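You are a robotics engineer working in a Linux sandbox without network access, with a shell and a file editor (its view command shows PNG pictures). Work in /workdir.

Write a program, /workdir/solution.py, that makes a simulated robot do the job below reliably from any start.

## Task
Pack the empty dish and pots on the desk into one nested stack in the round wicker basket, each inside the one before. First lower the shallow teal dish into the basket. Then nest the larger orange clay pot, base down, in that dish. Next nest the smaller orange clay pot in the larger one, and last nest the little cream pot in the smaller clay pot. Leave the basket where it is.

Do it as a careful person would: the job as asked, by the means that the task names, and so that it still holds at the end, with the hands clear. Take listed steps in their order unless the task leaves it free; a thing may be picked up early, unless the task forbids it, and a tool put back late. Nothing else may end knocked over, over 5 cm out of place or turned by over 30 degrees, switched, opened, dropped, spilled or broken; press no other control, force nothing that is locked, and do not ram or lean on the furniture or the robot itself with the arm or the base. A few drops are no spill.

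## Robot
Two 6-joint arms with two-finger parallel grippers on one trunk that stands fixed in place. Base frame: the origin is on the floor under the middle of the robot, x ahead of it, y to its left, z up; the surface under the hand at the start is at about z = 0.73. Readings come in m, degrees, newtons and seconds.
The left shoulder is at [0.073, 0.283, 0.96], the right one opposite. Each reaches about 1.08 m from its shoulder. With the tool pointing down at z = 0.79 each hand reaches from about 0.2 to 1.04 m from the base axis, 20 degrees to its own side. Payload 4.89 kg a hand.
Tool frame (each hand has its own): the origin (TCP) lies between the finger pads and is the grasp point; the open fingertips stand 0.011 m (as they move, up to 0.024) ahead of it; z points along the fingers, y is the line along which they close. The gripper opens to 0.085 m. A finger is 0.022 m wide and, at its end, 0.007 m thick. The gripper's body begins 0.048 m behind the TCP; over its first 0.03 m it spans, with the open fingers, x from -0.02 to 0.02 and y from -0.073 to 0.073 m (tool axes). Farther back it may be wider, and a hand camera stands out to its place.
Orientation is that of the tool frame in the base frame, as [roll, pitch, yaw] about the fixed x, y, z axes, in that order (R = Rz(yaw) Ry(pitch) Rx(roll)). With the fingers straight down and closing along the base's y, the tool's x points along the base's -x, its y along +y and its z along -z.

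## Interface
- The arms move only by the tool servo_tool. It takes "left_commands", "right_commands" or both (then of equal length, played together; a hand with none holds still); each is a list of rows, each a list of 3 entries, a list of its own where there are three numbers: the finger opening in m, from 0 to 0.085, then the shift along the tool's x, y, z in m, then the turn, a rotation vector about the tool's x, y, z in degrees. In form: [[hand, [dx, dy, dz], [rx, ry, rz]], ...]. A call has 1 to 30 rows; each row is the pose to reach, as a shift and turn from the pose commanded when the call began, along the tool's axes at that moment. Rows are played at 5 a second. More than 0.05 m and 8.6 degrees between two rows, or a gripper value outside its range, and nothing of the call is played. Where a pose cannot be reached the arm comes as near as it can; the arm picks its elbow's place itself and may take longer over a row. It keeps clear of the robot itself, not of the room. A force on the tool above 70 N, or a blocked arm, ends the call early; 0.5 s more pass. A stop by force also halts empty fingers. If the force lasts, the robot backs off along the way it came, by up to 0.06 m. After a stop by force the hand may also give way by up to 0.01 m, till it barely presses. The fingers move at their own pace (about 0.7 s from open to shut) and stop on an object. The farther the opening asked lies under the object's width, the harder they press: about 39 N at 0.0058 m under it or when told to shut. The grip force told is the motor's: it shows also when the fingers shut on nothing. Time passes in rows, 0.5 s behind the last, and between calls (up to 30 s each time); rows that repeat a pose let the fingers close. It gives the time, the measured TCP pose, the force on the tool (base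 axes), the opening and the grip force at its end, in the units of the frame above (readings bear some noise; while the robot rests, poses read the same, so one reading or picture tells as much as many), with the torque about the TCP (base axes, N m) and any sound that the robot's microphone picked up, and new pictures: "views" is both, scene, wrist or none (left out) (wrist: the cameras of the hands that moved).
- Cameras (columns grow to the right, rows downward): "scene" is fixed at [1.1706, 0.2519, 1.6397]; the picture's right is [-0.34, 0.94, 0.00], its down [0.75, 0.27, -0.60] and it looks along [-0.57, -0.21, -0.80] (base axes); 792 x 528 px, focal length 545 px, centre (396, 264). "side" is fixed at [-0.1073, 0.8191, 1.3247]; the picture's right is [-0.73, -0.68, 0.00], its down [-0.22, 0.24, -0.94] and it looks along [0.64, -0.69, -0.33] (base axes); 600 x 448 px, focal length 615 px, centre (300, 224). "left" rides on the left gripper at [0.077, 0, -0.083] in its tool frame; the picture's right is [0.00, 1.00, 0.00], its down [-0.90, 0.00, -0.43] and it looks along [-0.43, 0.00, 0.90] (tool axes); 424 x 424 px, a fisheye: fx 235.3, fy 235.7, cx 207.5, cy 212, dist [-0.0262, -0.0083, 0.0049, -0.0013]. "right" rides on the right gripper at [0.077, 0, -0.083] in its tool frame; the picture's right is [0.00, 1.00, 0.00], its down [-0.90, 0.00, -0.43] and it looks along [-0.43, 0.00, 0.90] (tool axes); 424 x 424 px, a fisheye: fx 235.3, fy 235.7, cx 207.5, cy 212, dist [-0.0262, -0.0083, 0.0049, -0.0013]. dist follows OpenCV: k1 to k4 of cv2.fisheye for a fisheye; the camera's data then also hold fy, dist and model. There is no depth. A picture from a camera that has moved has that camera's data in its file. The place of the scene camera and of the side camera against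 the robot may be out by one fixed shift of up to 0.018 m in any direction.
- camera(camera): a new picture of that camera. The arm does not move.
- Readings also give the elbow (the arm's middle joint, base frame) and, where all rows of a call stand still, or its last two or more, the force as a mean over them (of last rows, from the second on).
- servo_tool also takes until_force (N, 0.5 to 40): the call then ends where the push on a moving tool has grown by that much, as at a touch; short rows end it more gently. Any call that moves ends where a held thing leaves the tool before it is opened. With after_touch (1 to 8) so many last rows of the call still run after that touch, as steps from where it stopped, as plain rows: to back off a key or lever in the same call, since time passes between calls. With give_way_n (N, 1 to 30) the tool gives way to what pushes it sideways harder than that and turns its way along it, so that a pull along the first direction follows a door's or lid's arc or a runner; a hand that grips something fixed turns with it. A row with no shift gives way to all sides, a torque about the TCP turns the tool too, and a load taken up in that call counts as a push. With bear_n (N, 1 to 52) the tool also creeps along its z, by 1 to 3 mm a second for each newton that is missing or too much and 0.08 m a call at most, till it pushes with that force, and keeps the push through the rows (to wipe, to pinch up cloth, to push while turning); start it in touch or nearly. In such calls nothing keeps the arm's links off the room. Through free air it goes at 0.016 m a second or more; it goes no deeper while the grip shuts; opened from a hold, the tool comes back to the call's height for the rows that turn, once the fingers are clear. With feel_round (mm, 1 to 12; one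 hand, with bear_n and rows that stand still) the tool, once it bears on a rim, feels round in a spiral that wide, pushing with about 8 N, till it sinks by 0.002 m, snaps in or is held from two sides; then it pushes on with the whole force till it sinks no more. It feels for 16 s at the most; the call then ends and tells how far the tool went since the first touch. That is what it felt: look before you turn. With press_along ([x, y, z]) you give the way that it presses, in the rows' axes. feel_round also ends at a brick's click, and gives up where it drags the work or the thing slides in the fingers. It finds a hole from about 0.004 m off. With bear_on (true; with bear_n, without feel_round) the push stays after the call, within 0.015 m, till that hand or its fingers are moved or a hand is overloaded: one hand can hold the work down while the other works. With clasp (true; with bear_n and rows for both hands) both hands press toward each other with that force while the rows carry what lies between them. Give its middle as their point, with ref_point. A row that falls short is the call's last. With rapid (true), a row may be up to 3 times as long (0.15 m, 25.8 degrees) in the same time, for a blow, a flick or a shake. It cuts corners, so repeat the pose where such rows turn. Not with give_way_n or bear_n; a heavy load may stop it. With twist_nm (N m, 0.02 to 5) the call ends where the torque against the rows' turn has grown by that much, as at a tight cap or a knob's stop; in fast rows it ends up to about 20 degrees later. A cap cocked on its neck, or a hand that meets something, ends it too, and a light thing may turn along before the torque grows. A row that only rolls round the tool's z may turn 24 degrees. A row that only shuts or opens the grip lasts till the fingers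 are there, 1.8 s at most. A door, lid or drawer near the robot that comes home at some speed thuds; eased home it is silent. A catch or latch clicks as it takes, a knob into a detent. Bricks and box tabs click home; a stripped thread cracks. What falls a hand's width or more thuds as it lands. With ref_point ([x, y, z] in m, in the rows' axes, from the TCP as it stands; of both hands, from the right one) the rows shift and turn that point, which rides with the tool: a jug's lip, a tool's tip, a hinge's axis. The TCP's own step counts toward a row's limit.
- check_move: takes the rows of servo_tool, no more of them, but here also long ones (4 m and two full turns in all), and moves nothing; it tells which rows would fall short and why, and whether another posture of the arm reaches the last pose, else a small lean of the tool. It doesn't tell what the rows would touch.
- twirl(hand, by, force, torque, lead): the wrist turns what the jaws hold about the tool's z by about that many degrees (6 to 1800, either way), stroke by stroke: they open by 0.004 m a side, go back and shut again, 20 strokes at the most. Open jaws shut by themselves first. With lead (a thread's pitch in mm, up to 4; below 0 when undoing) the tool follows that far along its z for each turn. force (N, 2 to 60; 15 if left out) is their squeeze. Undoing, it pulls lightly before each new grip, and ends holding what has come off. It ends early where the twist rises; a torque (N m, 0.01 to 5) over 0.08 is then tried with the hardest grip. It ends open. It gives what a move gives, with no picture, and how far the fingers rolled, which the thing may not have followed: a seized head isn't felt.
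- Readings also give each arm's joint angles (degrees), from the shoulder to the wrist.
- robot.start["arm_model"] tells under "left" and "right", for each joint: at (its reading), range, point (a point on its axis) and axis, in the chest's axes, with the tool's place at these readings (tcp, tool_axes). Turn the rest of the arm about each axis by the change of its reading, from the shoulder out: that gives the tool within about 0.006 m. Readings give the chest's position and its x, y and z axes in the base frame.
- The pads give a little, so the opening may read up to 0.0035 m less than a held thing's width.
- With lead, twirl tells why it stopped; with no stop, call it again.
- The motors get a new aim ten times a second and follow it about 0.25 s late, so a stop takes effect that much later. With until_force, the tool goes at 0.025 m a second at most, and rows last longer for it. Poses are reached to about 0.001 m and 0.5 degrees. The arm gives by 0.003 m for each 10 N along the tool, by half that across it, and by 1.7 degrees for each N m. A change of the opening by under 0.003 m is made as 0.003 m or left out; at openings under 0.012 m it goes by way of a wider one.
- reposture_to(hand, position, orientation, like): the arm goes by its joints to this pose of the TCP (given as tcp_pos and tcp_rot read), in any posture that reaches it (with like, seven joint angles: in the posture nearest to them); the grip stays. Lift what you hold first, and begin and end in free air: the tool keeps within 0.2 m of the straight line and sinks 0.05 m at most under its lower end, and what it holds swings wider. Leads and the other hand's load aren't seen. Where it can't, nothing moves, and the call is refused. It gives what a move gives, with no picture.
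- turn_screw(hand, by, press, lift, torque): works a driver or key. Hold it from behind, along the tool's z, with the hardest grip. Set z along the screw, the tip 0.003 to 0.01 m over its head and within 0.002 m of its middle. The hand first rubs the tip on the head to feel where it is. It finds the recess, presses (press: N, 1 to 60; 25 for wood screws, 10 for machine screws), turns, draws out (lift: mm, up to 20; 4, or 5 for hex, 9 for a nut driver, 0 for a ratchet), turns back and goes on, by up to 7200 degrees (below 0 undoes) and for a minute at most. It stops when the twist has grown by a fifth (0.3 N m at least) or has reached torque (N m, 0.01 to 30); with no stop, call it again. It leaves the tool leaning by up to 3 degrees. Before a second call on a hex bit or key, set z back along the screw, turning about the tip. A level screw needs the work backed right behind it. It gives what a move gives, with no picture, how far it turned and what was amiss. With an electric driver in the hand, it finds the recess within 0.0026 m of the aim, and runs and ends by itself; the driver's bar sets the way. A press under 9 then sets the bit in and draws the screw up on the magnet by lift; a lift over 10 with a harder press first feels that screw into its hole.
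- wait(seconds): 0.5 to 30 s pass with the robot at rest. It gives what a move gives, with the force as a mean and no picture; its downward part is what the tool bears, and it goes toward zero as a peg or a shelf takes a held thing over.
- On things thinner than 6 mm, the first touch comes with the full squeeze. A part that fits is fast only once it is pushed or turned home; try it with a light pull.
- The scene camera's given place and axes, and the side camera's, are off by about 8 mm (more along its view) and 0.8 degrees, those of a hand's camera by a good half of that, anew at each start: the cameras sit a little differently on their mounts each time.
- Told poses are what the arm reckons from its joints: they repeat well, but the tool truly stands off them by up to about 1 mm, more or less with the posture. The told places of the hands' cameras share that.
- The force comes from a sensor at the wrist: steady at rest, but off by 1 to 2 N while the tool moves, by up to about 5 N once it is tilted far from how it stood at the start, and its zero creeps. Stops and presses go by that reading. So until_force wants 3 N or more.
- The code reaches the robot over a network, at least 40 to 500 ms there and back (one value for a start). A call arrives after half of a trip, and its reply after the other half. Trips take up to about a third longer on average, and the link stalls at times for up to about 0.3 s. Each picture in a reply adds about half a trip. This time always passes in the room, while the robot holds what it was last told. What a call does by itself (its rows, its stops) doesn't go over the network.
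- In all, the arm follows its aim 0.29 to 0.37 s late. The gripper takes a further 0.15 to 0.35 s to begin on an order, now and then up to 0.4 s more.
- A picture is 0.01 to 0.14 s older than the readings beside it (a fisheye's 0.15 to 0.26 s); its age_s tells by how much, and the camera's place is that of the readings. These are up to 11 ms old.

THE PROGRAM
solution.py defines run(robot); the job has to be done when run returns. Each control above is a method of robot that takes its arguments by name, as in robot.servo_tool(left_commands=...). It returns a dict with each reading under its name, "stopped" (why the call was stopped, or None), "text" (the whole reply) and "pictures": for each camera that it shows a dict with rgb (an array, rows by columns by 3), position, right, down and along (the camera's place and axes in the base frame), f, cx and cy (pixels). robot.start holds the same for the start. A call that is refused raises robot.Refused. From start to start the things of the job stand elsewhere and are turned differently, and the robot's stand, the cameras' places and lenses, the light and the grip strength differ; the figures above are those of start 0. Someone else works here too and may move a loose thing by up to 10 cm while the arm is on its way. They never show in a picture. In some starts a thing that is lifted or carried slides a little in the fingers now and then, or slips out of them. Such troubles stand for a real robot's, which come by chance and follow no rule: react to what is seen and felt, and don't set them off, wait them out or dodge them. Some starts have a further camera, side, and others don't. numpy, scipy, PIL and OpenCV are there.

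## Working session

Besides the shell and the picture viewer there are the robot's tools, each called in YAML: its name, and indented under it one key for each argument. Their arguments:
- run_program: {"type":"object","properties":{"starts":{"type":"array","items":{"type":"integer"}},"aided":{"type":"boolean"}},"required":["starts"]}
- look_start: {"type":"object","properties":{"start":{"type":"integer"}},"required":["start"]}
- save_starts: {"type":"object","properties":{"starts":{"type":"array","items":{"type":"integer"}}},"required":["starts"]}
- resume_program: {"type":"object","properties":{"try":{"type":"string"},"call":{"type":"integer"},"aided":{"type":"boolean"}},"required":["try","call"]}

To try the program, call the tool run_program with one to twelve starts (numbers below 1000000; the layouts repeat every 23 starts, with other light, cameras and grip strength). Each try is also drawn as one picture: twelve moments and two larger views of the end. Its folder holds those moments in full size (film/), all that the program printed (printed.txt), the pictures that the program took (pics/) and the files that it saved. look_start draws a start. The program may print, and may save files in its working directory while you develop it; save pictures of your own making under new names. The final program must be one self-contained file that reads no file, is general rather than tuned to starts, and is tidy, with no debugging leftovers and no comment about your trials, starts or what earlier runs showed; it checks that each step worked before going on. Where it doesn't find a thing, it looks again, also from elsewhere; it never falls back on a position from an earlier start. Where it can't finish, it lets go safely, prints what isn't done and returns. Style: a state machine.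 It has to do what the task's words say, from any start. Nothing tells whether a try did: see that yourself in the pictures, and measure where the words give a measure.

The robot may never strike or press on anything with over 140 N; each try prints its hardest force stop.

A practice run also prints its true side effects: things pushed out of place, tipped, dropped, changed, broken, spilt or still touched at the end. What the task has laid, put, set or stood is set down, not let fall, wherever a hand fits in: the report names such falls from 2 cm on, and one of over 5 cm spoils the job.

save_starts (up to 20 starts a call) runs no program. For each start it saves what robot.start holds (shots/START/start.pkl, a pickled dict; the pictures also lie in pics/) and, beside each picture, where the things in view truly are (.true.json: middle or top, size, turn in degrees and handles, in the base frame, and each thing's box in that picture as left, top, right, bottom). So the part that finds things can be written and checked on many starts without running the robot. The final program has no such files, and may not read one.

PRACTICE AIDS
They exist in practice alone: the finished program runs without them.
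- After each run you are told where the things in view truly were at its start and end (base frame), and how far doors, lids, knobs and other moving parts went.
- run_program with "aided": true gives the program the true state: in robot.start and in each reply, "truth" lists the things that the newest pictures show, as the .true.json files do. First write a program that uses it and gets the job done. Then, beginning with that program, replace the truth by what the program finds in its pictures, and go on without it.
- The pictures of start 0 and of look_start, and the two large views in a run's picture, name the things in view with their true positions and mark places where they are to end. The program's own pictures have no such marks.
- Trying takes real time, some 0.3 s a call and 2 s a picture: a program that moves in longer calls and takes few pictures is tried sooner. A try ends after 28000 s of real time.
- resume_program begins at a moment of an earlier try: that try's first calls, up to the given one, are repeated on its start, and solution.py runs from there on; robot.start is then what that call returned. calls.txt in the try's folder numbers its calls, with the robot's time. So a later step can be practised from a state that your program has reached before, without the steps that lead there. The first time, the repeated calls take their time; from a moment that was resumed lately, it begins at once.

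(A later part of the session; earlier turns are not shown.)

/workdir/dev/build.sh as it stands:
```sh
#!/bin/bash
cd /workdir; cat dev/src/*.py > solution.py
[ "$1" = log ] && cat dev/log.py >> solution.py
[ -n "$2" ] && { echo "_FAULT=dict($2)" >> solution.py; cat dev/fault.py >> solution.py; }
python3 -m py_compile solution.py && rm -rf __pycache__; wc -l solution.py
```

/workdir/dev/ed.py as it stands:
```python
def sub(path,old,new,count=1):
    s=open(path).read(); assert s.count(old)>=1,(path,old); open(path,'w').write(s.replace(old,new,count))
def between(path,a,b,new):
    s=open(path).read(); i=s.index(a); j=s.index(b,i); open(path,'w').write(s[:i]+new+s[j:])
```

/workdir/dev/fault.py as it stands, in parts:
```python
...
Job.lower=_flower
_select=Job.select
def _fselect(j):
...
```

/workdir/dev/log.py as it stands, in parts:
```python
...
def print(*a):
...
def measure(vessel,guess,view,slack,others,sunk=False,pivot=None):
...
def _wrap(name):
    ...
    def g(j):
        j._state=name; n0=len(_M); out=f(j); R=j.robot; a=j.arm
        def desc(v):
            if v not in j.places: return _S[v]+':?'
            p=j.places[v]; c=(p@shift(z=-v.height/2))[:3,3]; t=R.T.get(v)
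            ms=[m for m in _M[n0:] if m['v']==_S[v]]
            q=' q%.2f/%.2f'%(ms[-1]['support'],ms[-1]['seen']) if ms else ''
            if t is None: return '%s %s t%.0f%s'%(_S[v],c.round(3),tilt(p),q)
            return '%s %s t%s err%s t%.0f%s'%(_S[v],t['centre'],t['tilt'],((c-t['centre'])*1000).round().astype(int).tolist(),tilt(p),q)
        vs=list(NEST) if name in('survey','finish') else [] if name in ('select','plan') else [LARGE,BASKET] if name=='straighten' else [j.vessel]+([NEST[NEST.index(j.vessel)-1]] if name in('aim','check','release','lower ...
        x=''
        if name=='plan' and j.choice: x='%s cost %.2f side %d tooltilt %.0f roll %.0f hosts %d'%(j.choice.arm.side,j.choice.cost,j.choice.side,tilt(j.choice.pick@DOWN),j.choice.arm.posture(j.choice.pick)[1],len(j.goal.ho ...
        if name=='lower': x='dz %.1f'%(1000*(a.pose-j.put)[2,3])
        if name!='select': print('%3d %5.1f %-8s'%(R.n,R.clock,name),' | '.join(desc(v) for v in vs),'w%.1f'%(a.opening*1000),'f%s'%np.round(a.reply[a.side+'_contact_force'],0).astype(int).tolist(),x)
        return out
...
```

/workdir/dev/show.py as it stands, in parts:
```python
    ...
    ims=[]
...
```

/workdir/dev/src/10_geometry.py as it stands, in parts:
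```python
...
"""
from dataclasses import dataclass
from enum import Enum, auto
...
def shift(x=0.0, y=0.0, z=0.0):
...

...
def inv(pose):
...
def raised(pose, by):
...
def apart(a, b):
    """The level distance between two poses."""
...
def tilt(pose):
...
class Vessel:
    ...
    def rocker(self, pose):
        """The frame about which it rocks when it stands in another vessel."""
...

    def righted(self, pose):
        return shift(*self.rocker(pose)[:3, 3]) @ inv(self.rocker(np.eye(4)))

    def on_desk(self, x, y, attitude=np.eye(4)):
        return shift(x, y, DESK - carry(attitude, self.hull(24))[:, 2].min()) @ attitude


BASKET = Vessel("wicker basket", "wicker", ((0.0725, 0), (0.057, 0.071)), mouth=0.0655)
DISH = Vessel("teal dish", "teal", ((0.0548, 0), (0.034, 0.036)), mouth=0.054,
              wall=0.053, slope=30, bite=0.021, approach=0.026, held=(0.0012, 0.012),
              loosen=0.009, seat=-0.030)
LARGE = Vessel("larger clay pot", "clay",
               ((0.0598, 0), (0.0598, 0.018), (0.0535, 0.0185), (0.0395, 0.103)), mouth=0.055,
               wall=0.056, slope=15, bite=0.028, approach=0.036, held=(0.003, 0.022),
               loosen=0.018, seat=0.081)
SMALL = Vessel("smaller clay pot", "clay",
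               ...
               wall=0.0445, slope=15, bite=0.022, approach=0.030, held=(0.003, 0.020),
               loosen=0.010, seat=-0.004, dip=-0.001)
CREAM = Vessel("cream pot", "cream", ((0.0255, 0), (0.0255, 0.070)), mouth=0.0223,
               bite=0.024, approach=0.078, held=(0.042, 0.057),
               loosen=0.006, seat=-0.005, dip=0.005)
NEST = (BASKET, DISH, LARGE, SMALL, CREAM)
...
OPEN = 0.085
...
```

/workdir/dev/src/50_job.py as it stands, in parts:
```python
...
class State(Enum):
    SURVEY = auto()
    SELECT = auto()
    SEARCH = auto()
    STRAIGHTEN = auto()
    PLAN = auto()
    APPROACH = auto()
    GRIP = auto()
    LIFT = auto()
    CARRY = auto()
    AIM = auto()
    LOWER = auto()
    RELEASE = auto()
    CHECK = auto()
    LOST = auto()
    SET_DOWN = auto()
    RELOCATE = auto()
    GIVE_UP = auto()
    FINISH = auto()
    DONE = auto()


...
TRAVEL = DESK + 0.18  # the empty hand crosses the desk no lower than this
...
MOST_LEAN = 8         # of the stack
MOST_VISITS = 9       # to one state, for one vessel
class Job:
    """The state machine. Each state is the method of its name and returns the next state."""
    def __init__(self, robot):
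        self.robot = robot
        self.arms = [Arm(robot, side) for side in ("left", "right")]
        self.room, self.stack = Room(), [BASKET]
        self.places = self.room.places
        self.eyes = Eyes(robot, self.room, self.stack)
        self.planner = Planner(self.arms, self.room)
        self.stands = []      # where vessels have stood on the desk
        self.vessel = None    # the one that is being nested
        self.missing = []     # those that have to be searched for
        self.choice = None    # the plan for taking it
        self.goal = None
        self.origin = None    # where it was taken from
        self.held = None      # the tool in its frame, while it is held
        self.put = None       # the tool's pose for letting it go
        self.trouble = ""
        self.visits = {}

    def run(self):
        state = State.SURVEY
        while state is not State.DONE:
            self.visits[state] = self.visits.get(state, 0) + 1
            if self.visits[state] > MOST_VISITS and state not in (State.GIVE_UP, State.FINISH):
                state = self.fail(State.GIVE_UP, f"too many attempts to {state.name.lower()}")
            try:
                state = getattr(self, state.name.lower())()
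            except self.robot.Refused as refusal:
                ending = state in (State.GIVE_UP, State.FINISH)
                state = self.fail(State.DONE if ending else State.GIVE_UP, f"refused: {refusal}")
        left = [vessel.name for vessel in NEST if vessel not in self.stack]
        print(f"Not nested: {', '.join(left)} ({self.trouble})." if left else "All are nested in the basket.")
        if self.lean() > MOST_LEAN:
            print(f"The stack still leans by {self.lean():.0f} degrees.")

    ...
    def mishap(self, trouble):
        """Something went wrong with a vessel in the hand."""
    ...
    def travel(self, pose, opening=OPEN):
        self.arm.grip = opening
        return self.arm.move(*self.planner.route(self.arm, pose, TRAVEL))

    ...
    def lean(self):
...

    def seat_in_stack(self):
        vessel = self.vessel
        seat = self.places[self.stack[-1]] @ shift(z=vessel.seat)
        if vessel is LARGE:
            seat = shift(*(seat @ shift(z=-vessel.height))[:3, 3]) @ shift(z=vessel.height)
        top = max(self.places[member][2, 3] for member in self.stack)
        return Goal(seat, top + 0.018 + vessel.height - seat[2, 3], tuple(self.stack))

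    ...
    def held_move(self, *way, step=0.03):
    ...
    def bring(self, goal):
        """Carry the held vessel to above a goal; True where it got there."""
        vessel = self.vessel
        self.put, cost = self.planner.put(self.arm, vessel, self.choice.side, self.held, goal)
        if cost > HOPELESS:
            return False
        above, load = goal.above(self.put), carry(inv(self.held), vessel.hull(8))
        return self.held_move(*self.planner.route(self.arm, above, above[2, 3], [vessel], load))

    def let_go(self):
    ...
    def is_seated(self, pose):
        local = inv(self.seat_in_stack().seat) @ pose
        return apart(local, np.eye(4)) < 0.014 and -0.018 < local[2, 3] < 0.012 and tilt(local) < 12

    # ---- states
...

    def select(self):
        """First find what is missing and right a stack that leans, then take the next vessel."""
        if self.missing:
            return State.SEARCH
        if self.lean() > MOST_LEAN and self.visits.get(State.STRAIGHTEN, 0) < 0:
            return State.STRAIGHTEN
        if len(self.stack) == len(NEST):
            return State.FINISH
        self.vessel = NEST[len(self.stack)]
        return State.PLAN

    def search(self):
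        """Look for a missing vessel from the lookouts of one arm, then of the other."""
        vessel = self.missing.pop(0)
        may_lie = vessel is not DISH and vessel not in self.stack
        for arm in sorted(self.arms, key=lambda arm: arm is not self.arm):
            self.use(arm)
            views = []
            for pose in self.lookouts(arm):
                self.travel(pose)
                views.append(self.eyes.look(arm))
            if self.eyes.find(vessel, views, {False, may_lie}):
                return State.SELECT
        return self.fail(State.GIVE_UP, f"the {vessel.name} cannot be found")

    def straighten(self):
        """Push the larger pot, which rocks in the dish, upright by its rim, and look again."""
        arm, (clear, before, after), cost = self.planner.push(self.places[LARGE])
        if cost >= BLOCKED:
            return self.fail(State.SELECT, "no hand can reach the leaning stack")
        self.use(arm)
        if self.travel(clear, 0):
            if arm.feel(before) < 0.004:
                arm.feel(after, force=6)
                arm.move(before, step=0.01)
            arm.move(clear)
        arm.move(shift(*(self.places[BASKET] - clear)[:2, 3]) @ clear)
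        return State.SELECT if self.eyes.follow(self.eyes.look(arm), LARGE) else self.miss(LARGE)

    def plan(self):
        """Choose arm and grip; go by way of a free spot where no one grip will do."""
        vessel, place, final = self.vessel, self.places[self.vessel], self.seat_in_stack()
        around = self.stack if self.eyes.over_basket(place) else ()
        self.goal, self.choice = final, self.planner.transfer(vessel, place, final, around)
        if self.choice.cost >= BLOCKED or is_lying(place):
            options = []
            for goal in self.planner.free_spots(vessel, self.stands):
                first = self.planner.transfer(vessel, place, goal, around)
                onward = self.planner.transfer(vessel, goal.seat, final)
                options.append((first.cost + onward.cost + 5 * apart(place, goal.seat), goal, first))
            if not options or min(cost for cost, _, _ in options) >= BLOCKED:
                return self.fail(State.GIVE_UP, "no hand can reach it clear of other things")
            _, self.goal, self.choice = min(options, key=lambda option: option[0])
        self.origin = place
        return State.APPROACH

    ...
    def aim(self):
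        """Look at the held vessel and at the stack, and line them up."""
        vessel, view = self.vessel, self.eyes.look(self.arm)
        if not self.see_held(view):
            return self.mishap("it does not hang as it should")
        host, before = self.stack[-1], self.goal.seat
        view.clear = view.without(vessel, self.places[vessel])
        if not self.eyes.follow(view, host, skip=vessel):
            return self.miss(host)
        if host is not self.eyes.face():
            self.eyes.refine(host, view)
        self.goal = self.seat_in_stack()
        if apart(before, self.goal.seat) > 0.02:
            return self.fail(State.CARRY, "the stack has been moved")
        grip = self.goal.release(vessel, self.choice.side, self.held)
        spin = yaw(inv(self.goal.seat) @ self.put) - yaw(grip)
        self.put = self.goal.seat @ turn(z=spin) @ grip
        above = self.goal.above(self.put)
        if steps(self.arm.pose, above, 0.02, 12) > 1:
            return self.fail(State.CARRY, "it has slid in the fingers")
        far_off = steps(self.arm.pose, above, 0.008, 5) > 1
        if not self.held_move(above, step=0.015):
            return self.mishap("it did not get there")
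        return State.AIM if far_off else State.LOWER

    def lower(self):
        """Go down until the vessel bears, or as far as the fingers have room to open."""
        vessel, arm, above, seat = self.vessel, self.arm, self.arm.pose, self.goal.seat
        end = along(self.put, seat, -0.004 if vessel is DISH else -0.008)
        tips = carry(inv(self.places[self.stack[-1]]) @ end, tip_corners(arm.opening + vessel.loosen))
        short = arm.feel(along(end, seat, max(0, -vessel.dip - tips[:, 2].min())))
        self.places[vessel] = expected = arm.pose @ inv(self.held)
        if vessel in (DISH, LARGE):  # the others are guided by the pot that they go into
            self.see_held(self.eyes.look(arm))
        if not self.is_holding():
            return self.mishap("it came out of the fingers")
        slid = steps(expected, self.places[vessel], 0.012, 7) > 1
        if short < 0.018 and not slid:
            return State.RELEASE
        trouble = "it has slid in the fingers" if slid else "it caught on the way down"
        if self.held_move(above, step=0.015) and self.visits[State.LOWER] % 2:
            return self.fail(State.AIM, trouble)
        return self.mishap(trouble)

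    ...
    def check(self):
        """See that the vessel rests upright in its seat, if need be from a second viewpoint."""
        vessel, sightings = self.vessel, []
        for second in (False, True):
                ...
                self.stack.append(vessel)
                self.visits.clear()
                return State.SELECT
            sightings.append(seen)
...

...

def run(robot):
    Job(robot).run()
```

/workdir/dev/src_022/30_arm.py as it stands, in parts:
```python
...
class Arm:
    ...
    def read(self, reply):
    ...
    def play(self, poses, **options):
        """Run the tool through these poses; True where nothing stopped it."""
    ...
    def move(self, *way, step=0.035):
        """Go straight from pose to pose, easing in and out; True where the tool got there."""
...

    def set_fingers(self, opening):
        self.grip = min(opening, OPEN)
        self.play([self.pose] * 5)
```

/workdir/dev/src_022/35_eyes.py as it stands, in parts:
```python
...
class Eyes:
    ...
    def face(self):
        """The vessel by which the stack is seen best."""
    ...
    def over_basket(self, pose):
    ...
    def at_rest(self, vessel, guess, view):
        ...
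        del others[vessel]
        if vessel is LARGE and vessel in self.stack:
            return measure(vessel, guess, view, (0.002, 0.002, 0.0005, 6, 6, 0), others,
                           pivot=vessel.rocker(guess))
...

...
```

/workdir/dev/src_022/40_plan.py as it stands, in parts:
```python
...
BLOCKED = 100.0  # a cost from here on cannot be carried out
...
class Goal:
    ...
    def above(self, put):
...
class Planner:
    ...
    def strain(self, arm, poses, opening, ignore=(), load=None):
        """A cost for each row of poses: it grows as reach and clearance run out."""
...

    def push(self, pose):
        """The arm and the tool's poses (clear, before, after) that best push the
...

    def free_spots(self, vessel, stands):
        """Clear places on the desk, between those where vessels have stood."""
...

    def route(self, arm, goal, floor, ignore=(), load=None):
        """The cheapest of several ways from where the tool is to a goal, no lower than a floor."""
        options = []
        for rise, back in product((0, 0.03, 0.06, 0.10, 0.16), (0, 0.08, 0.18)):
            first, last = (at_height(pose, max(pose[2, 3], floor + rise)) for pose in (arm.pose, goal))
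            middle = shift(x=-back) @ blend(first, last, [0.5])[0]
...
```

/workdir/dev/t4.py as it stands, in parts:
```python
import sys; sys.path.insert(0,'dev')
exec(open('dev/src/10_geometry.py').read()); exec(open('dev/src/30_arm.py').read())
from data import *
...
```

```bash
cd /workdir && python3 - <<'E'
import sys; sys.path.insert(0,'dev')
from ed import sub, between
G,V,A,Y,P,J=['dev/src/'+n for n in ('10_geometry.py','20_vision.py','30_arm.py','35_eyes.py','40_plan.py','50_job.py')]
sub(G,"loosen=0.018, seat=0.081)","loosen=0.018, seat=0.0815)")
sub(G,"seat=-0.004, dip=-0.001)","seat=-0.004, dip=-0.002)")
sub(Y,"""        if vessel is LARGE and vessel in self.stack:
            return measure(vessel, guess, view, (0.002, 0.002, 0.0005, 6, 6, 0), others,""",
"""        if vessel is LARGE and (vessel in self.stack or self.over_basket(guess)):
            return measure(vessel, guess, view, (0.0012, 0.0012, 0.002, 6, 6, 0), others,""")
# planner: push -> fault file, skim added
s=open(P).read(); i=s.index("    def push(self, pose):"); j=s.index("    def free_spots"); push=s[i:j]
open(P,'w').write(s[:i]+s[j:])
f=open('dev/fault.py').read()
import textwrap
f=f.replace("_select=Job.select",textwrap.dedent(push)+"Planner.push=push\nVessel.righted=lambda self,pose: shift(*self.rocker(pose)[:3, 3]) @ inv(self.rocker(np.eye(4)))\n_select=Job.select")
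open('dev/fault.py','w').write(f)
between(G,"    def righted(self, pose):","    def on_desk","")
sub(P,"    def route(self, arm, goal, floor",'''    def skim(self, arm, goal, ignore, load):
        """How far toward a goal a load can go at its present height, well clear of everything."""
        way = (goal - arm.pose)[:2, 3]
        poses = np.array([shift(*share * way) @ arm.pose for share in np.linspace(0, 1, 21)])
        costs = self.strain(arm, poses[:, None], arm.opening, ignore, load)
        clear = np.logical_and.accumulate(costs < min(costs[0] + 0.2, BLOCKED))
        return poses[max(clear.sum() - 1, 0)]

    def route(self, arm, start, goal, floor''')
sub(P,'''"""The cheapest of several ways from where the tool is to a goal, no lower than a floor."""''','''"""The cheapest of several ways from a start to a goal, no lower than a floor."""''')
sub(P,"for pose in (arm.pose, goal))","for pose in (start, goal))")
sub(A,'''    def set_fingers(self, opening):
        self.grip = min(opening, OPEN)
        self.play([self.pose] * 5)
''','''    def set_fingers(self, opening):
        """True where the fingers stand at least that wide."""
        self.grip = min(opening, OPEN)
        self.play([self.pose] * 5)
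        return self.opening > self.grip - 0.002
''')
sub(J,"    STRAIGHTEN = auto()\n","")
between(J,"    def straighten(self):","    def plan(self):","")
sub(J,"self.planner.route(self.arm, pose, TRAVEL)","self.planner.route(self.arm, self.arm.pose, pose, TRAVEL)")
sub(J,'''        return self.held_move(*self.planner.route(self.arm, above, above[2, 3], [vessel], load))
''','''        start = self.arm.pose
        if vessel is CREAM:  # it has no collar to hang by, so it is kept low where it can be
            start = self.planner.skim(self.arm, above, [vessel], load)
        return self.held_move(start, *self.planner.route(self.arm, start, above, above[2, 3], [vessel], load))
''')
sub(J,'''        arm = self.arm
        arm.set_fingers(arm.opening + self.vessel.loosen)
        self.held = None
''','''        """Open the fingers, a little higher if they have no room for it, and draw back."""
        arm, wide = self.arm, self.arm.opening + self.vessel.loosen
        for _ in range(2):
            if arm.set_fingers(wide):
                break
            arm.set_fingers(0)
            arm.move(raised(arm.pose, 0.006))
        else:
            arm.set_fingers(wide)
        self.held = None
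''')
sub(J,'''        if vessel is LARGE:
            seat = shift(*(seat @ shift(z=-vessel.height))[:3, 3]) @ shift(z=vessel.height)
''','''        if vessel is LARGE:  # it stands upright, however the dish lies
            foot = seat @ shift(z=-vessel.height)
            seat = shift(*foot[:2, 3], self.places[BASKET][2, 3] + DISH.seat + LARGE.seat)
''')
sub(J,'''        return apart(local, np.eye(4)) < 0.014 and -0.018 < local[2, 3] < 0.012 and tilt(local) < 12
''','''        most_tilt = MOST_LEAN if self.vessel is LARGE else 12
        return apart(local, np.eye(4)) < 0.014 and -0.018 < local[2, 3] < 0.012 and tilt(local) < most_tilt
''')
between(J,"    def select(self):","    def search(self):",'''    def select(self):
        """First find what is missing, then take the next vessel, or the last one again if it leans."""
        if self.missing:
            return State.SEARCH
        if self.needs_righting():
            self.stack.pop()
        if len(self.stack) == len(NEST):
            return State.FINISH
        self.vessel = NEST[len(self.stack)]
        return State.PLAN

''')
sub(J,'''    def seat_in_stack(self):''','''    def needs_righting(self):
        """Whether the larger pot leans while it is still empty and can be taken again."""
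        return self.stack[-1] is LARGE and self.lean() > MOST_LEAN

    def seat_in_stack(self):''')
sub(J,'''        if host is not self.eyes.face():
''','''        if self.needs_righting():
            return self.mishap("the pot that it goes into leans")
        if host is not self.eyes.face():
''')
sub(J,"        self.visits = {}\n","        self.visits = Counter()\n")
sub(J,'''            self.visits[state] = self.visits.get(state, 0) + 1
            if self.visits[state] > MOST_VISITS and''','''            self.visits[self.vessel, state] += 1
            if self.visits[self.vessel, state] > MOST_VISITS and''')
sub(J,"self.visits[State.LOWER] % 2","self.visits[vessel, State.LOWER] % 2")
sub(J,"                self.visits.clear()\n","")
sub(J,"first.cost + onward.cost + 5 * apart(place, goal.seat)","first.cost + onward.cost + 5 * apart(goal.seat, final.seat)")
sub(G,"from dataclasses import","from collections import Counter\nfrom dataclasses import")
E
sed -i "s/ else \[LARGE,BASKET\] if name=='straighten'//" dev/log.py
dev/build.sh log "drop='C'"; grep -n "def let_go" -A16 solution.py
```

```text
1478 solution.py
1110:    def let_go(self):
1111-        """Open the fingers, a little higher if they have no room for it, and draw back."""
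1112-        arm, wide = self.arm, self.arm.opening + self.vessel.loosen
1113-        for _ in range(2):
1114-            if arm.set_fingers(wide):
1115-                break
1116-            arm.set_fingers(0)
1117-            arm.move(raised(arm.pose, 0.006))
1118-        else:
1119-            arm.set_fingers(wide)
1120-        self.held = None
1121-        arm.move(raised(arm.pose, 0.03), step=0.006)
1122-        arm.move(raised(arm.pose, HOVER - 0.03))
1123-
1124-    def stand_on_desk(self):
1125-        """Stand the held vessel where planned, else as near as can be to where it was taken."""
1126-        vessel = self.vessel
```

```bash
cd /workdir && python3 - <<'E'
import sys; sys.path.insert(0,'dev')
from ed import sub, between
between('dev/src/50_job.py',"        for _ in range(2):\n            if arm.set_fingers(wide)","        self.held = None\n        arm.move(raised(arm.pose, 0.03)",'''        for retry in range(3):
            if retry:
                arm.set_fingers(0)
                arm.move(raised(arm.pose, 0.006))
            if arm.set_fingers(wide):
                break
''')
sub('dev/log.py',"def run(robot):","""_sk=Planner.skim
def _skim(s,arm,goal,ignore,load):
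    p=_sk(s,arm,goal,ignore,load); print('%3d %5.1f skim from'%(arm.robot.n,arm.robot.clock),arm.pose[:3,3].round(3),'to',p[:3,3].round(3),'goal',goal[:3,3].round(3)); return p
Planner.skim=_skim
def run(robot):""")
E
dev/build.sh log "topple='C',askew='L'"
```

```text
1481 solution.py
```

run_program:
  starts: [117,120,121,122,123,124]
  aided: true

```text
start 117: the program ran to its end; ended at 271 s after 113 calls; force stops 0; side effects: brush pot tipped; picture: runs/025_start117/film.png
truly, at the start (base frame, m): sorting dish middle [0.842, 0.082, 0.748], turned -178.0 degrees; wicker pot middle [0.886, -0.09, 0.766], turned 52.0 degrees; clay flower pot middle [0.66, -0.23, 0.781], turned -90.0 degrees; clay flower pot middle [0.647, 0.126, 0.771], turned -19.0 degrees; brush pot middle [0.682, -0.059, 0.765], turned 98.0 degrees; pencil case middle [0.66, -0.44, 0.759]; computer mouse middle [0.829, -0.274, 0.747], turned -86.0 degrees; printer scan key middle [0.907, 0.288, 0.922], slid to -0.0 (shut 0.0, open 0.002); printer copy key middle [0.907, 0.324, 0.922], slid to -0.0 (shut 0.0, open 0.002)
truly, at the end (base frame, m): sorting dish middle [0.892, -0.099, 0.753], turned -143.0 degrees; wicker pot middle [0.891, -0.097, 0.765], turned 54.0 degrees; clay flower pot middle [0.892, -0.098, 0.801], turned -50.0 degrees; clay flower pot middle [0.892, -0.098, 0.808], turned -82.0 degrees; brush pot middle [0.737, -0.107, 0.754], turned 56.0 degrees; pencil case middle [0.66, -0.44, 0.759]
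truly, parts that move: printer scan key slides from 0 (shut) to 2 (open) mm: -0 at the start, -0 to -0 on the way, -0 at the end; printer copy key slides from 0 (shut) to 2 (open) mm: -0 at the start, -0 to -0 on the way, -0 at the end; printer power key slides from 0 (shut) to 2 (open) mm: -0 at the start, -0 to -0 on the way, -0 at the end; ink hatch turns from 0 (shut) to 95 (open) degrees: -0 at the start, -0 to -0 on the way, -0 at the end; printer output flap turns from 0 (shut) to 90 (open) degrees: 0 at the start, 0 to 0 on the way, 0 at the end; keyboard space key slides from 0 (shut) to 2 (open) mm: -0 at the start, -0 to -0 on the way, -0 at the end; keyboard z key slides from 0 (shut) to 2 (open) mm: -0 at the start, -0 to -0 on the way, -0 at the end; keyboard print key slides from 0 (shut) to 2 (open) mm: -0 at the start, -0 to -0 on the way, -0 at the end

start 120: the program ran to its end; ended at 338 s after 151 calls; force stops 0; side effects: none; picture: runs/025_start120/film.png
truly, at the start (base frame, m): sorting dish middle [0.762, 0.329, 0.748], turned -90.0 degrees; wicker pot middle [0.846, -0.023, 0.766], turned -78.0 degrees; clay flower pot middle [0.617, -0.248, 0.781], turned -18.0 degrees; clay flower pot middle [0.6, 0.319, 0.771], turned -20.0 degrees; brush pot middle [0.602, -0.025, 0.765], turned 147.0 degrees; printer power key middle [0.857, 0.36, 0.922], slid to -0.0 (shut 0.0, open 0.002); printer copy key middle [0.857, 0.324, 0.922], slid to -0.0 (shut 0.0, open 0.002); printer scan key middle [0.857, 0.288, 0.922], slid to -0.0 (shut 0.0, open 0.002); ink hatch middle [0.946, 0.315, 0.936], turned to -0.0 degrees (shut 0.0, open 95.0); printer output flap middle [0.836, 0.485, 0.814], turned to 0.0 degrees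 (shut 0.0, open 90.0); computer mouse middle [0.779, -0.274, 0.747], turned -86.0 degrees; pencil case middle [0.61, -0.44, 0.759]; water bill middle [0.992, 0.554, 0.936], its own corners [[0.887, 0.405, 0.936], [1.097, 0.405, 0.936], [1.097, 0.702, 0.936], [0.887, 0.702, 0.936]], 100% lying open
truly, at the end (base frame, m): sorting dish middle [0.841, -0.024, 0.753], turned -155.0 degrees; wicker pot middle [0.842, -0.024, 0.765], turned -76.0 degrees; clay flower pot middle [0.842, -0.025, 0.801], turned 5.0 degrees; clay flower pot middle [0.842, -0.025, 0.798], turned -40.0 degrees; brush pot middle [0.842, -0.025, 0.799], turned 106.0 degrees; pencil case middle [0.61, -0.44, 0.759]
truly, parts that move: printer power key slides from 0 (shut) to 2 (open) mm: -0 at the start, -0 to -0 on the way, -0 at the end; printer copy key slides from 0 (shut) to 2 (open) mm: -0 at the start, -0 to -0 on the way, -0 at the end; printer scan key slides from 0 (shut) to 2 (open) mm: -0 at the start, -0 to -0 on the way, -0 at the end; ink hatch turns from 0 (shut) to 95 (open) degrees: -0 at the start, -0 to -0 on the way, -0 at the end; printer output flap turns from 0 (shut) to 90 (open) degrees: 0 at the start, 0 to 0 on the way, 0 at the end; keyboard space key slides from 0 (shut) to 2 (open) mm: -0 at the start, -0 to -0 on the way, -0 at the end; keyboard z key slides from 0 (shut) to 2 (open) mm: -0 at the start, -0 to -0 on the way, -0 at the end; keyboard print key slides from 0 (shut) to 2 (open) mm: -0 at the start, -0 to -0 on the way, -0 at the end

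start 121: the program ran to its end; ended at 316 s after 123 calls; force stops 0; side effects: brush pot tipped; picture: runs/025_start121/film.png
truly, at the start (base frame, m): sorting dish middle [0.703, 0.128, 0.748], turned -15.0 degrees; wicker pot middle [0.869, -0.052, 0.766], turned -108.0 degrees; clay flower pot middle [0.71, -0.18, 0.781], turned -90.0 degrees; clay flower pot middle [0.742, 0.398, 0.771], turned -154.0 degrees; brush pot middle [0.671, -0.022, 0.765], turned -33.0 degrees; printer scan key middle [0.957, 0.338, 0.922], slid to -0.0 (shut 0.0, open 0.002); printer copy key middle [0.957, 0.374, 0.922], slid to -0.0 (shut 0.0, open 0.002); printer power key middle [0.957, 0.41, 0.922], slid to -0.0 (shut 0.0, open 0.002); pencil case middle [0.71, -0.39, 0.759]; ink hatch middle [1.046, 0.365, 0.936], turned to -0.0 degrees (shut 0.0, open 95.0); computer mouse middle [0.879, -0.224, 0.747], turned -86.0 degrees; printer output flap middle [0.936, 0.535, 0.814], turned to 0.0 degrees (shut 0.0, open 90.0)
truly, at the end (base frame, m): sorting dish middle [0.87, -0.057, 0.753], turned -36.0 degrees; wicker pot middle [0.871, -0.057, 0.765], turned -106.0 degrees; clay flower pot middle [0.871, -0.057, 0.801], turned -86.0 degrees; clay flower pot middle [0.871, -0.057, 0.808], turned -108.0 degrees; brush pot middle [0.729, -0.147, 0.024], turned -113.0 degrees; pencil case middle [0.71, -0.39, 0.759]
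truly, parts that move: printer scan key slides from 0 (shut) to 2 (open) mm: -0 at the start, -0 to -0 on the way, -0 at the end; printer copy key slides from 0 (shut) to 2 (open) mm: -0 at the start, -0 to -0 on the way, -0 at the end; printer power key slides from 0 (shut) to 2 (open) mm: -0 at the start, -0 to -0 on the way, -0 at the end; ink hatch turns from 0 (shut) to 95 (open) degrees: -0 at the start, -0 to -0 on the way, -0 at the end; printer output flap turns from 0 (shut) to 90 (open) degrees: 0 at the start, 0 to 0 on the way, 0 at the end; keyboard mail key slides from 0 (shut) to 2 (open) mm: -0 at the start, -0 to -0 on the way, -0 at the end; keyboard print key slides from 0 (shut) to 2 (open) mm: -0 at the start, -0 to -0 on the way, -0 at the end; keyboard space key slides from 0 (shut) to 2 (open) mm: -0 at the start, -0 to -0 on the way, -0 at the end

start 122: the program ran to its end; ended at 339 s after 153 calls; force stops 0; side effects: none; picture: runs/025_start122/film.png
truly, at the start (base frame, m): sorting dish middle [0.914, 0.224, 0.748], turned 23.0 degrees; wicker pot middle [0.713, 0.053, 0.766], turned -95.0 degrees; clay flower pot middle [0.597, -0.158, 0.781], turned 74.0 degrees; clay flower pot middle [0.726, 0.363, 0.771], turned -105.0 degrees; brush pot middle [0.591, -0.022, 0.765], turned 119.0 degrees; printer copy key middle [0.857, 0.424, 0.922], slid to -0.0 (shut 0.0, open 0.002); printer power key middle [0.857, 0.46, 0.922], slid to -0.0 (shut 0.0, open 0.002); printer scan key middle [0.857, 0.388, 0.922], slid to -0.0 (shut 0.0, open 0.002); ink hatch middle [0.946, 0.415, 0.936], turned to -0.0 degrees (shut 0.0, open 95.0); printer output flap middle [0.836, 0.585, 0.814], turned to 0.0 degrees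 (shut 0.0, open 90.0); pencil case middle [0.61, -0.34, 0.759]; computer mouse middle [0.779, -0.174, 0.747], turned -86.0 degrees; water bill middle [0.992, 0.654, 0.936], its own corners [[0.887, 0.505, 0.936], [1.097, 0.505, 0.936], [1.097, 0.802, 0.936], [0.887, 0.802, 0.936]], 100% lying open; scanner lid middle [0.992, 0.654, 0.929], turned to -0.0 degrees (shut 0.0, open 80.0)
truly, at the end (base frame, m): sorting dish middle [0.708, 0.046, 0.753], turned -5.0 degrees; wicker pot middle [0.709, 0.046, 0.765], turned -93.0 degrees; clay flower pot middle [0.708, 0.045, 0.801], turned 120.0 degrees; clay flower pot middle [0.708, 0.043, 0.808], turned -129.0 degrees; brush pot middle [0.708, 0.042, 0.809], turned -163.0 degrees; pencil case middle [0.61, -0.34, 0.759]; jotter middle [0.68, -0.555, 0.749], turned -89.0 degrees; diary middle [0.68, -0.555, 0.736], turned -91.0 degrees
truly, parts that move: printer copy key slides from 0 (shut) to 2 (open) mm: -0 at the start, -0 to -0 on the way, -0 at the end; printer power key slides from 0 (shut) to 2 (open) mm: -0 at the start, -0 to -0 on the way, -0 at the end; printer scan key slides from 0 (shut) to 2 (open) mm: -0 at the start, -0 to -0 on the way, -0 at the end; ink hatch turns from 0 (shut) to 95 (open) degrees: -0 at the start, -0 to -0 on the way, -0 at the end; printer output flap turns from 0 (shut) to 90 (open) degrees: 0 at the start, 0 to 0 on the way, 0 at the end; scanner lid turns from 0 (shut) to 80 (open) degrees: -0 at the start, -0 to -0 on the way, -0 at the end; third hanging star turns from -20 (shut) to 20 (open) degrees: 0 at the start, 0 to 0 on the way, 0 at the end; keyboard space key slides from 0 (shut) to 2 (open) mm: -0 at the start, -0 to -0 on the way, -0 at the end

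start 123: the program ran to its end; ended at 371 s after 166 calls; force stops 0; side effects: none; picture: runs/025_start123/film.png
truly, at the start (base frame, m): sorting dish middle [0.707, 0.347, 0.748], turned -5.0 degrees; wicker pot middle [0.851, -0.001, 0.766], turned 160.0 degrees; clay flower pot middle [0.66, -0.18, 0.781], turned -90.0 degrees; clay flower pot middle [0.634, 0.178, 0.771], turned -7.0 degrees; brush pot middle [0.616, -0.054, 0.765], turned 90.0 degrees; printer copy key middle [0.907, 0.374, 0.922], slid to -0.0 (shut 0.0, open 0.002); printer scan key middle [0.907, 0.338, 0.922], slid to -0.0 (shut 0.0, open 0.002); printer power key middle [0.907, 0.41, 0.922], slid to -0.0 (shut 0.0, open 0.002); pencil case middle [0.66, -0.39, 0.759]; computer mouse middle [0.829, -0.224, 0.747], turned -86.0 degrees; ink hatch middle [0.996, 0.365, 0.936], turned to -0.0 degrees (shut 0.0, open 95.0); printer output flap middle [0.886, 0.535, 0.814], turned to 0.0 degrees (shut 0.0, open 90.0)
truly, at the end (base frame, m): sorting dish middle [0.851, -0.002, 0.753], turned -8.0 degrees; wicker pot middle [0.85, -0.003, 0.765], turned 160.0 degrees; clay flower pot middle [0.852, -0.003, 0.801], turned -79.0 degrees; clay flower pot middle [0.853, -0.006, 0.808], turned -8.0 degrees; brush pot middle [0.853, -0.006, 0.809], turned -81.0 degrees; pencil case middle [0.66, -0.39, 0.759]
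truly, parts that move: printer copy key slides from 0 (shut) to 2 (open) mm: -0 at the start, -0 to -0 on the way, -0 at the end; printer scan key slides from 0 (shut) to 2 (open) mm: -0 at the start, -0 to -0 on the way, -0 at the end; printer power key slides from 0 (shut) to 2 (open) mm: -0 at the start, -0 to -0 on the way, -0 at the end; ink hatch turns from 0 (shut) to 95 (open) degrees: -0 at the start, -0 to -0 on the way, -0 at the end; printer output flap turns from 0 (shut) to 90 (open) degrees: 0 at the start, 0 to 0 on the way, 0 at the end; keyboard space key slides from 0 (shut) to 2 (open) mm: -0 at the start, -0 to -0 on the way, -0 at the end; keyboard save key slides from 0 (shut) to 2 (open) mm: -0 at the start, -0 to -0 on the way, -0 at the end; keyboard z key slides from 0 (shut) to 2 (open) mm: -0 at the start, -0 to -0 on the way, -0 at the end

start 124: the program ran to its end; ended at 262 s after 126 calls; force stops 0; side effects: none; picture: runs/025_start124/film.png
truly, at the start (base frame, m): sorting dish middle [0.873, 0.094, 0.748], turned -156.0 degrees; wicker pot middle [0.853, -0.087, 0.766], turned -174.0 degrees; clay flower pot middle [0.687, -0.282, 0.781], turned 175.0 degrees; clay flower pot middle [0.706, 0.209, 0.771], turned -87.0 degrees; brush pot middle [0.657, -0.115, 0.765], turned -164.0 degrees; printer scan key middle [0.907, 0.288, 0.922], slid to -0.0 (shut 0.0, open 0.002); printer copy key middle [0.907, 0.324, 0.922], slid to -0.0 (shut 0.0, open 0.002); printer power key middle [0.907, 0.36, 0.922], slid to -0.0 (shut 0.0, open 0.002); pencil case middle [0.66, -0.44, 0.759]; ink hatch middle [0.996, 0.315, 0.936], turned to -0.0 degrees (shut 0.0, open 95.0); computer mouse middle [0.829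, -0.274, 0.747], turned -86.0 degrees; printer output flap middle [0.886, 0.485, 0.814], turned to 0.0 degrees (shut 0.0, open 90.0)
truly, at the end (base frame, m): sorting dish middle [0.857, -0.091, 0.753], turned -99.0 degrees; wicker pot middle [0.857, -0.091, 0.765], turned -172.0 degrees; clay flower pot middle [0.858, -0.092, 0.801], turned 175.0 degrees; clay flower pot middle [0.857, -0.092, 0.808], turned -129.0 degrees; brush pot middle [0.857, -0.093, 0.809], turned 147.0 degrees; pencil case middle [0.66, -0.44, 0.759]
truly, parts that move: printer scan key slides from 0 (shut) to 2 (open) mm: -0 at the start, -0 to -0 on the way, -0 at the end; printer copy key slides from 0 (shut) to 2 (open) mm: -0 at the start, -0 to -0 on the way, -0 at the end; printer power key slides from 0 (shut) to 2 (open) mm: -0 at the start, -0 to -0 on the way, -0 at the end; ink hatch turns from 0 (shut) to 95 (open) degrees: -0 at the start, -0 to -0 on the way, -0 at the end; printer output flap turns from 0 (shut) to 90 (open) degrees: 0 at the start, 0 to 0 on the way, 0 at the end; keyboard space key slides from 0 (shut) to 2 (open) mm: -0 at the start, -0 to -0 on the way, -0 at the end; keyboard z key slides from 0 (shut) to 2 (open) mm: -0 at the start, -0 to -0 on the way, -0 at the end; keyboard print key slides from 0 (shut) to 2 (open) mm: -0 at the start, -0 to -0 on the way, -0 at the end
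```

```bash
cd /workdir && python3 dev/summ.py 025; for s in 117 121; do echo == $s; grep -A40 "FAULT topple" runs/025_start$s/log.txt | cut -c1-200; done; grep -h skim runs/025_*/log.txt
```

```text
025_start117 ['113', '270.8'] D15/t0 L0/t1 S16/t1 end 0/0/1/1/90 | lift:L:1:q0.37
       FAULT askew L
       larger clay pot: it sits askew
       FAULT topple C 0.0
       cream pot: the cream pot is not seen where it should be
       cream pot: no hand can reach it clear of other things
       Not nested: cream pot (no hand can reach it clear of other things).
025_start120 ['151', '337.8'] D14/t0 L0/t1 S41/t2 C22/t2 end 0/0/2/2/2 | 
       FAULT askew L
       larger clay pot: it sits askew
       smaller clay pot: it has been moved
       FAULT topple C 1.1
       cream pot: the cream pot is not seen where it should be
025_start121 ['123', '315.5'] D14/t0 L0/t1 S15/t1 end 0/0/1/1/90 | approach:C:731:qNone approach:C:731:qNone approach:C:731:qNone approach:C:731:qNone approach:C:731:qNone approach:C:731:qNone approach:C:731:qNone approach:C:731:qNone
       FAULT askew L
       larger clay pot: it sits askew
       FAULT topple C 0.0
       cream pot: the cream pot is not seen where it should be
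       cream pot: the hand did not get there
       cream pot: the hand did not get there
       cream pot: the hand did not get there
       cream pot: the hand did not get there
       cream pot: the hand did not get there
       cream pot: the hand did not get there
       cream pot: the hand did not get there
       cream pot: the hand did not get there
       cream pot: too many attempts to plan
       Not nested: cream pot (too many attempts to plan).
025_start122 ['153', '338.8'] D14/t0 L0/t2 S29/t2 C23/t2 end 0/0/2/2/2 | approach:D:1:q0.22 approach:C:97:q0.09
       teal dish: it has been moved
       FAULT askew L
       larger clay pot: it sits askew
       FAULT topple C 2.9
       cream pot: the cream pot is not seen where it should be
025_start123 ['166', '370.9'] D14/t0 L0/t1 S30/t2 C22/t2 end 0/0/2/2/2 | lift:L:3:q0.45 lift:L:2:q0.50 approach:C:1:q0.42
       FAULT askew L
       larger clay pot: it sits askew
       FAULT topple C 0.4
       cream pot: the cream pot is not seen where it should be
       cream pot: the cream pot is not seen where it should be
025_start124 ['126', '262.2'] D15/t0 L0/t1 S33/t2 C23/t2 end 0/0/2/2/2 | approach:D:2:q0.13
       teal dish: it has been moved
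       FAULT askew L
       larger clay pot: it sits askew
       FAULT topple C 0.0
== 117
FAULT topple C 0.0
101 229.7 fingers 80.4 -> 85.2 asked 86.4 [-0. -2.  3.] 0.0
103 234.3 lost     C [0.737, -0.107, 0.754] t90 err[-55, 49, 50] t55 w85.2 f[-1, -3, 2] 
cream pot: the cream pot is not seen where it should be
104 234.3 relocate C [0.737, -0.107, 0.754] t90 err[-68, 74, 11] t0 q0.33/1.00 w85.2 f[-1, -3, 2] 
112 255.9 search   C [0.737, -0.107, 0.754] t90 err[1, 0, 2] t90 q0.06/1.00 w85.2 f[0, 0, 0] 
cream pot: no hand can reach it clear of other things
112 255.9 plan      w85.2 f[0, 0, 0] right cost 111.27 side 1 tooltilt 40 roll 23 hosts 4
112 255.9 give_up  C [0.737, -0.107, 0.754] t90 err[1, 0, 2] t90 w85.2 f[0, 0, 0] 
113 270.8 finish   B [0.891, -0.097, 0.765] t0 err[-1, 1, 0] t0 | D [0.892, -0.099, 0.753] t0 err[1, 2, -2] t0 | L [0.892, -0.098, 0.801] t1 err[1, 1, 0] t1 | S [0.892, -0.098, 0.808] t1 err[0, 0, 1] 
Not nested: cream pot (no hand can reach it clear of other things).
== 121
FAULT topple C 0.0
103 220.0 fingers 81.8 -> 85.1 asked 87.8 [-1. -1.  2.] 0.0
105 224.1 lost     C [0.729, -0.147, 0.024] t90 err[-59, 127, 777] t54 w85.1 f[-2, 0, 2] 
cream pot: the cream pot is not seen where it should be
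106 224.1 relocate C [0.729, -0.147, 0.024] t90 err[-57, 155, 741] t0 q0.24/1.00 w85.1 f[-2, 0, 2] 
114 242.7 search   C [0.729, -0.147, 0.024] t90 err[-217, -330, 731] t90 q0.29/0.57 w85.1 f[0, 0, 0] 
114 242.7 plan      w85.1 f[0, 0, 0] right cost 2.60 side 1 tooltilt 45 roll -35 hosts 0
cream pot: the hand did not get there
115 257.7 approach C [0.729, -0.147, 0.024] t90 err[-217, -330, 731] t90 w85.1 f[1, 0, 2] 
115 257.7 plan      w85.1 f[1, 0, 2] right cost 2.60 side 1 tooltilt 45 roll -35 hosts 0
cream pot: the hand did not get there
116 265.5 approach C [0.729, -0.147, 0.024] t90 err[-217, -330, 731] t90 w85.1 f[1, 0, 2] 
116 265.5 plan      w85.1 f[1, 0, 2] right cost 2.60 side 1 tooltilt 45 roll -35 hosts 0
cream pot: the hand did not get there
117 273.6 approach C [0.729, -0.147, 0.024] t90 err[-217, -330, 731] t90 w85.1 f[1, 0, 2] 
117 273.6 plan      w85.1 f[1, 0, 2] right cost 2.60 side 1 tooltilt 45 roll -35 hosts 0
cream pot: the hand did not get there
118 281.0 approach C [0.729, -0.147, 0.024] t90 err[-217, -330, 731] t90 w85.1 f[1, 0, 2] 
118 281.0 plan      w85.1 f[1, 0, 2] right cost 2.60 side 1 tooltilt 45 roll -35 hosts 0
cream pot: the hand did not get there
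119 288.5 approach C [0.729, -0.147, 0.024] t90 err[-217, -330, 731] t90 w85.1 f[1, 0, 2] 
119 288.5 plan      w85.1 f[1, 0, 2] right cost 2.60 side 1 tooltilt 45 roll -35 hosts 0
cream pot: the hand did not get there
120 296.5 approach C [0.729, -0.147, 0.024] t90 err[-217, -330, 731] t90 w85.1 f[1, 0, 2] 
120 296.5 plan      w85.1 f[1, 0, 2] right cost 2.60 side 1 tooltilt 45 roll -35 hosts 0
cream pot: the hand did not get there
121 303.9 approach C [0.729, -0.147, 0.024] t90 err[-217, -330, 731] t90 w85.1 f[1, 0, 2] 
121 303.9 plan      w85.1 f[1, 0, 2] right cost 2.60 side 1 tooltilt 45 roll -35 hosts 0
cream pot: the hand did not get there
122 311.5 approach C [0.729, -0.147, 0.024] t90 err[-217, -330, 731] t90 w85.1 f[1, 0, 2] 
cream pot: too many attempts to plan
122 311.5 give_up  C [0.729, -0.147, 0.024] t90 err[-217, -330, 731] t90 w85.1 f[1, 0, 2] 
123 315.5 finish   B [0.871, -0.057, 0.765] t0 err[-3, 2, 0] t0 | D [0.87, -0.057, 0.753] t0 err[0, 0, -3] t1 | L [0.871, -0.057, 0.801] t1 err[0, 0, 0] t1 | S [0.871, -0.057, 0.808] t1 err[0, 0, 0] t
Not nested: cream pot (too many attempts to plan).
127 278.2 skim from [0.651 0.005 0.781] to [ 0.658 -0.002  0.781] goal [ 0.685 -0.03   0.84 ]
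142 314.7 skim from [ 0.683 -0.03   0.822] to [ 0.707 -0.03   0.822] goal [ 0.844 -0.032  0.937]
128 275.4 skim from [ 0.588 -0.127  0.783] to [ 0.588 -0.07   0.783] goal [ 0.587 -0.024  0.843]
144 315.3 skim from [ 0.589 -0.026  0.823] to [ 0.595 -0.023  0.823] goal [0.711 0.041 0.937]
141 312.6 skim from [0.65  0.02  0.784] to [0.658 0.009 0.784] goal [ 0.688 -0.035  0.844]
157 349.3 skim from [ 0.688 -0.037  0.822] to [ 0.721 -0.031  0.822] goal [ 0.855 -0.006  0.935]
117 238.6 skim from [ 0.681 -0.125  0.823] to [ 0.726 -0.117  0.823] goal [ 0.859 -0.095  0.937]
```

View /workdir/runs/025_start117/film.png

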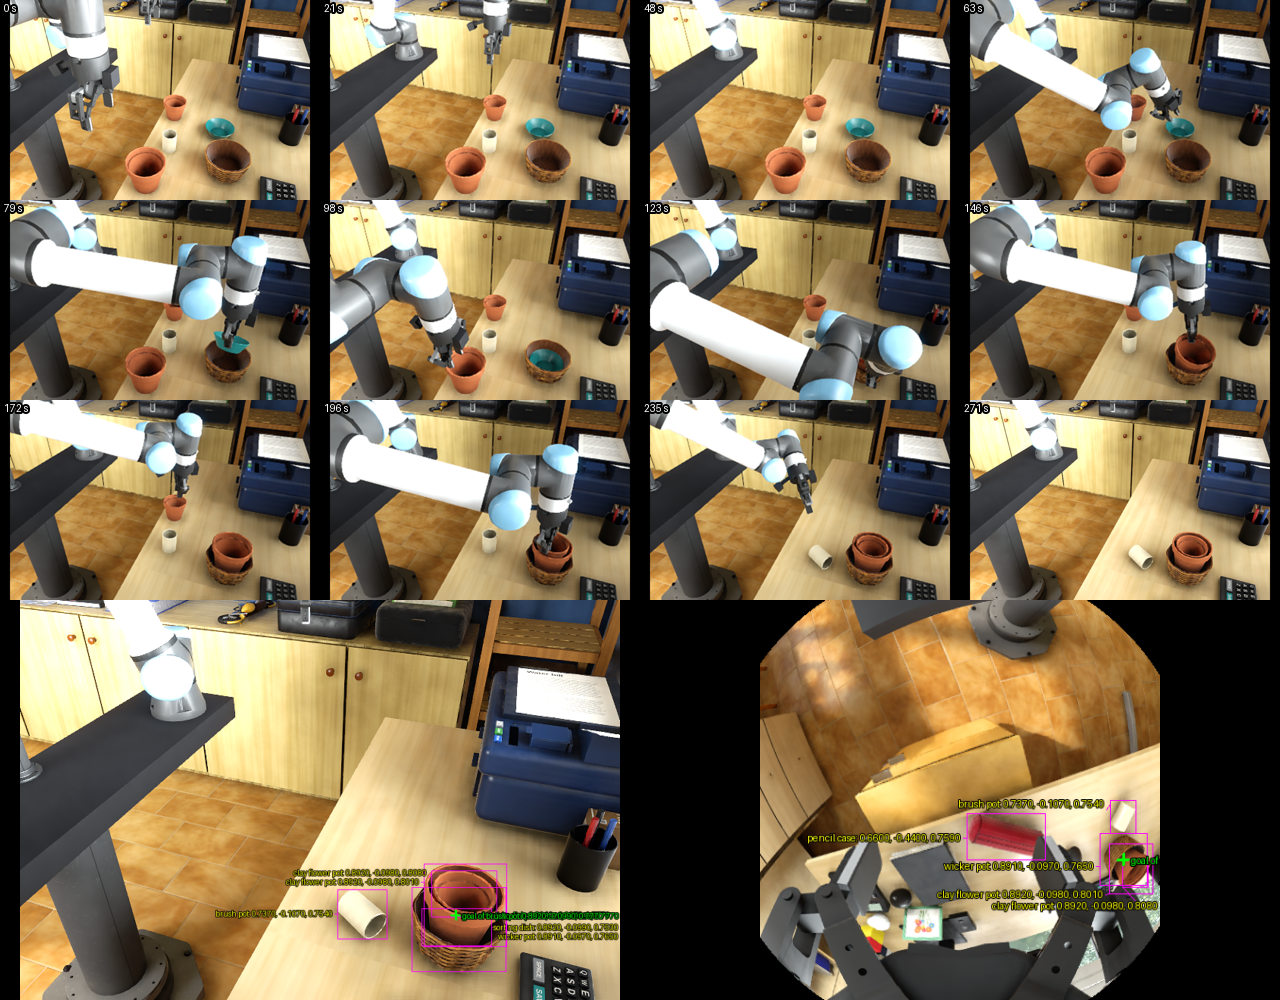

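```bash
cd /workdir/dev && cat t16.py | head -40; cat data.py; grep -n "def runs_of" -A4 t13.py; ls ../shots | tr '\n' ' '
```

```text
# survey offline
from t13 import *
import time
def survey(name,shots,T):
    room=Room(); eyes=Eyes(None,room,[BASKET]); t=time.time()
    eyes.guess_places([eyes.develop(s) for s in shots]); eyes.calibrate(shots)
    print(name,' '.join('%s%s'%(k,((room.places[v][:2,3]-T[k]['centre'][:2])*1000).round().astype(int).tolist() if v in room.places else '?') for k,v in K.items()),'%.1fs'%(time.time()-t))
    return room,eyes
if __name__=='__main__':
    for d,i in (('010',22),('009',6),('009',16),('010',33)):
        s,shots=pickle.load(open(f'../runs/{d}_start{i}/shots.pkl','rb'))[:2]; _,T=start(i)
        shots=[(n,r['pictures'][n],tool_of(r,n),r[n+'_gripper_width']) for n,r in [('left',s),('right',s)]+shots]
        survey(i,shots,{k:T[n] for k,n in zip('BDLSC',V)})
    for r in runs_of(*sys.argv[1:]): survey(r,*pickle.load(open(f'../runs/{r}/survey.pkl','rb')))
import pickle,json,glob,numpy as np
def name(t):
    n={'sorting dish':'dish','wicker pot':'basket','brush pot':'cream'}.get(t['name'])
    if t['name']=='clay flower pot': n='large' if max(t['size'])>0.11 else 'small'
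    return n
def start(i):
    s=pickle.load(open(f'/workdir/shots/{i}/start.pkl','rb')); T={}
    for f in glob.glob(f'/workdir/shots/{i}/pics/*.true.json'):
        for t in json.load(open(f))['things']:
            if 'size' in t and name(t): T[name(t)]=t
    return s,T
24:def runs_of(*ps): return [os.path.basename(d) for p in ps for d in sorted(glob.glob(f'/workdir/runs/{p}_*'))]
25-if __name__=='__main__': evaluate(runs_of(*sys.argv[2:]),sys.argv[1])
0 1 10 11 12 13 14 15 16 17 18 19 2 20 21 22 23 24 25 26 27 28 29 3 30 31 32 33 34 35 36 37 38 39 4 5 6 7 8 9 
```

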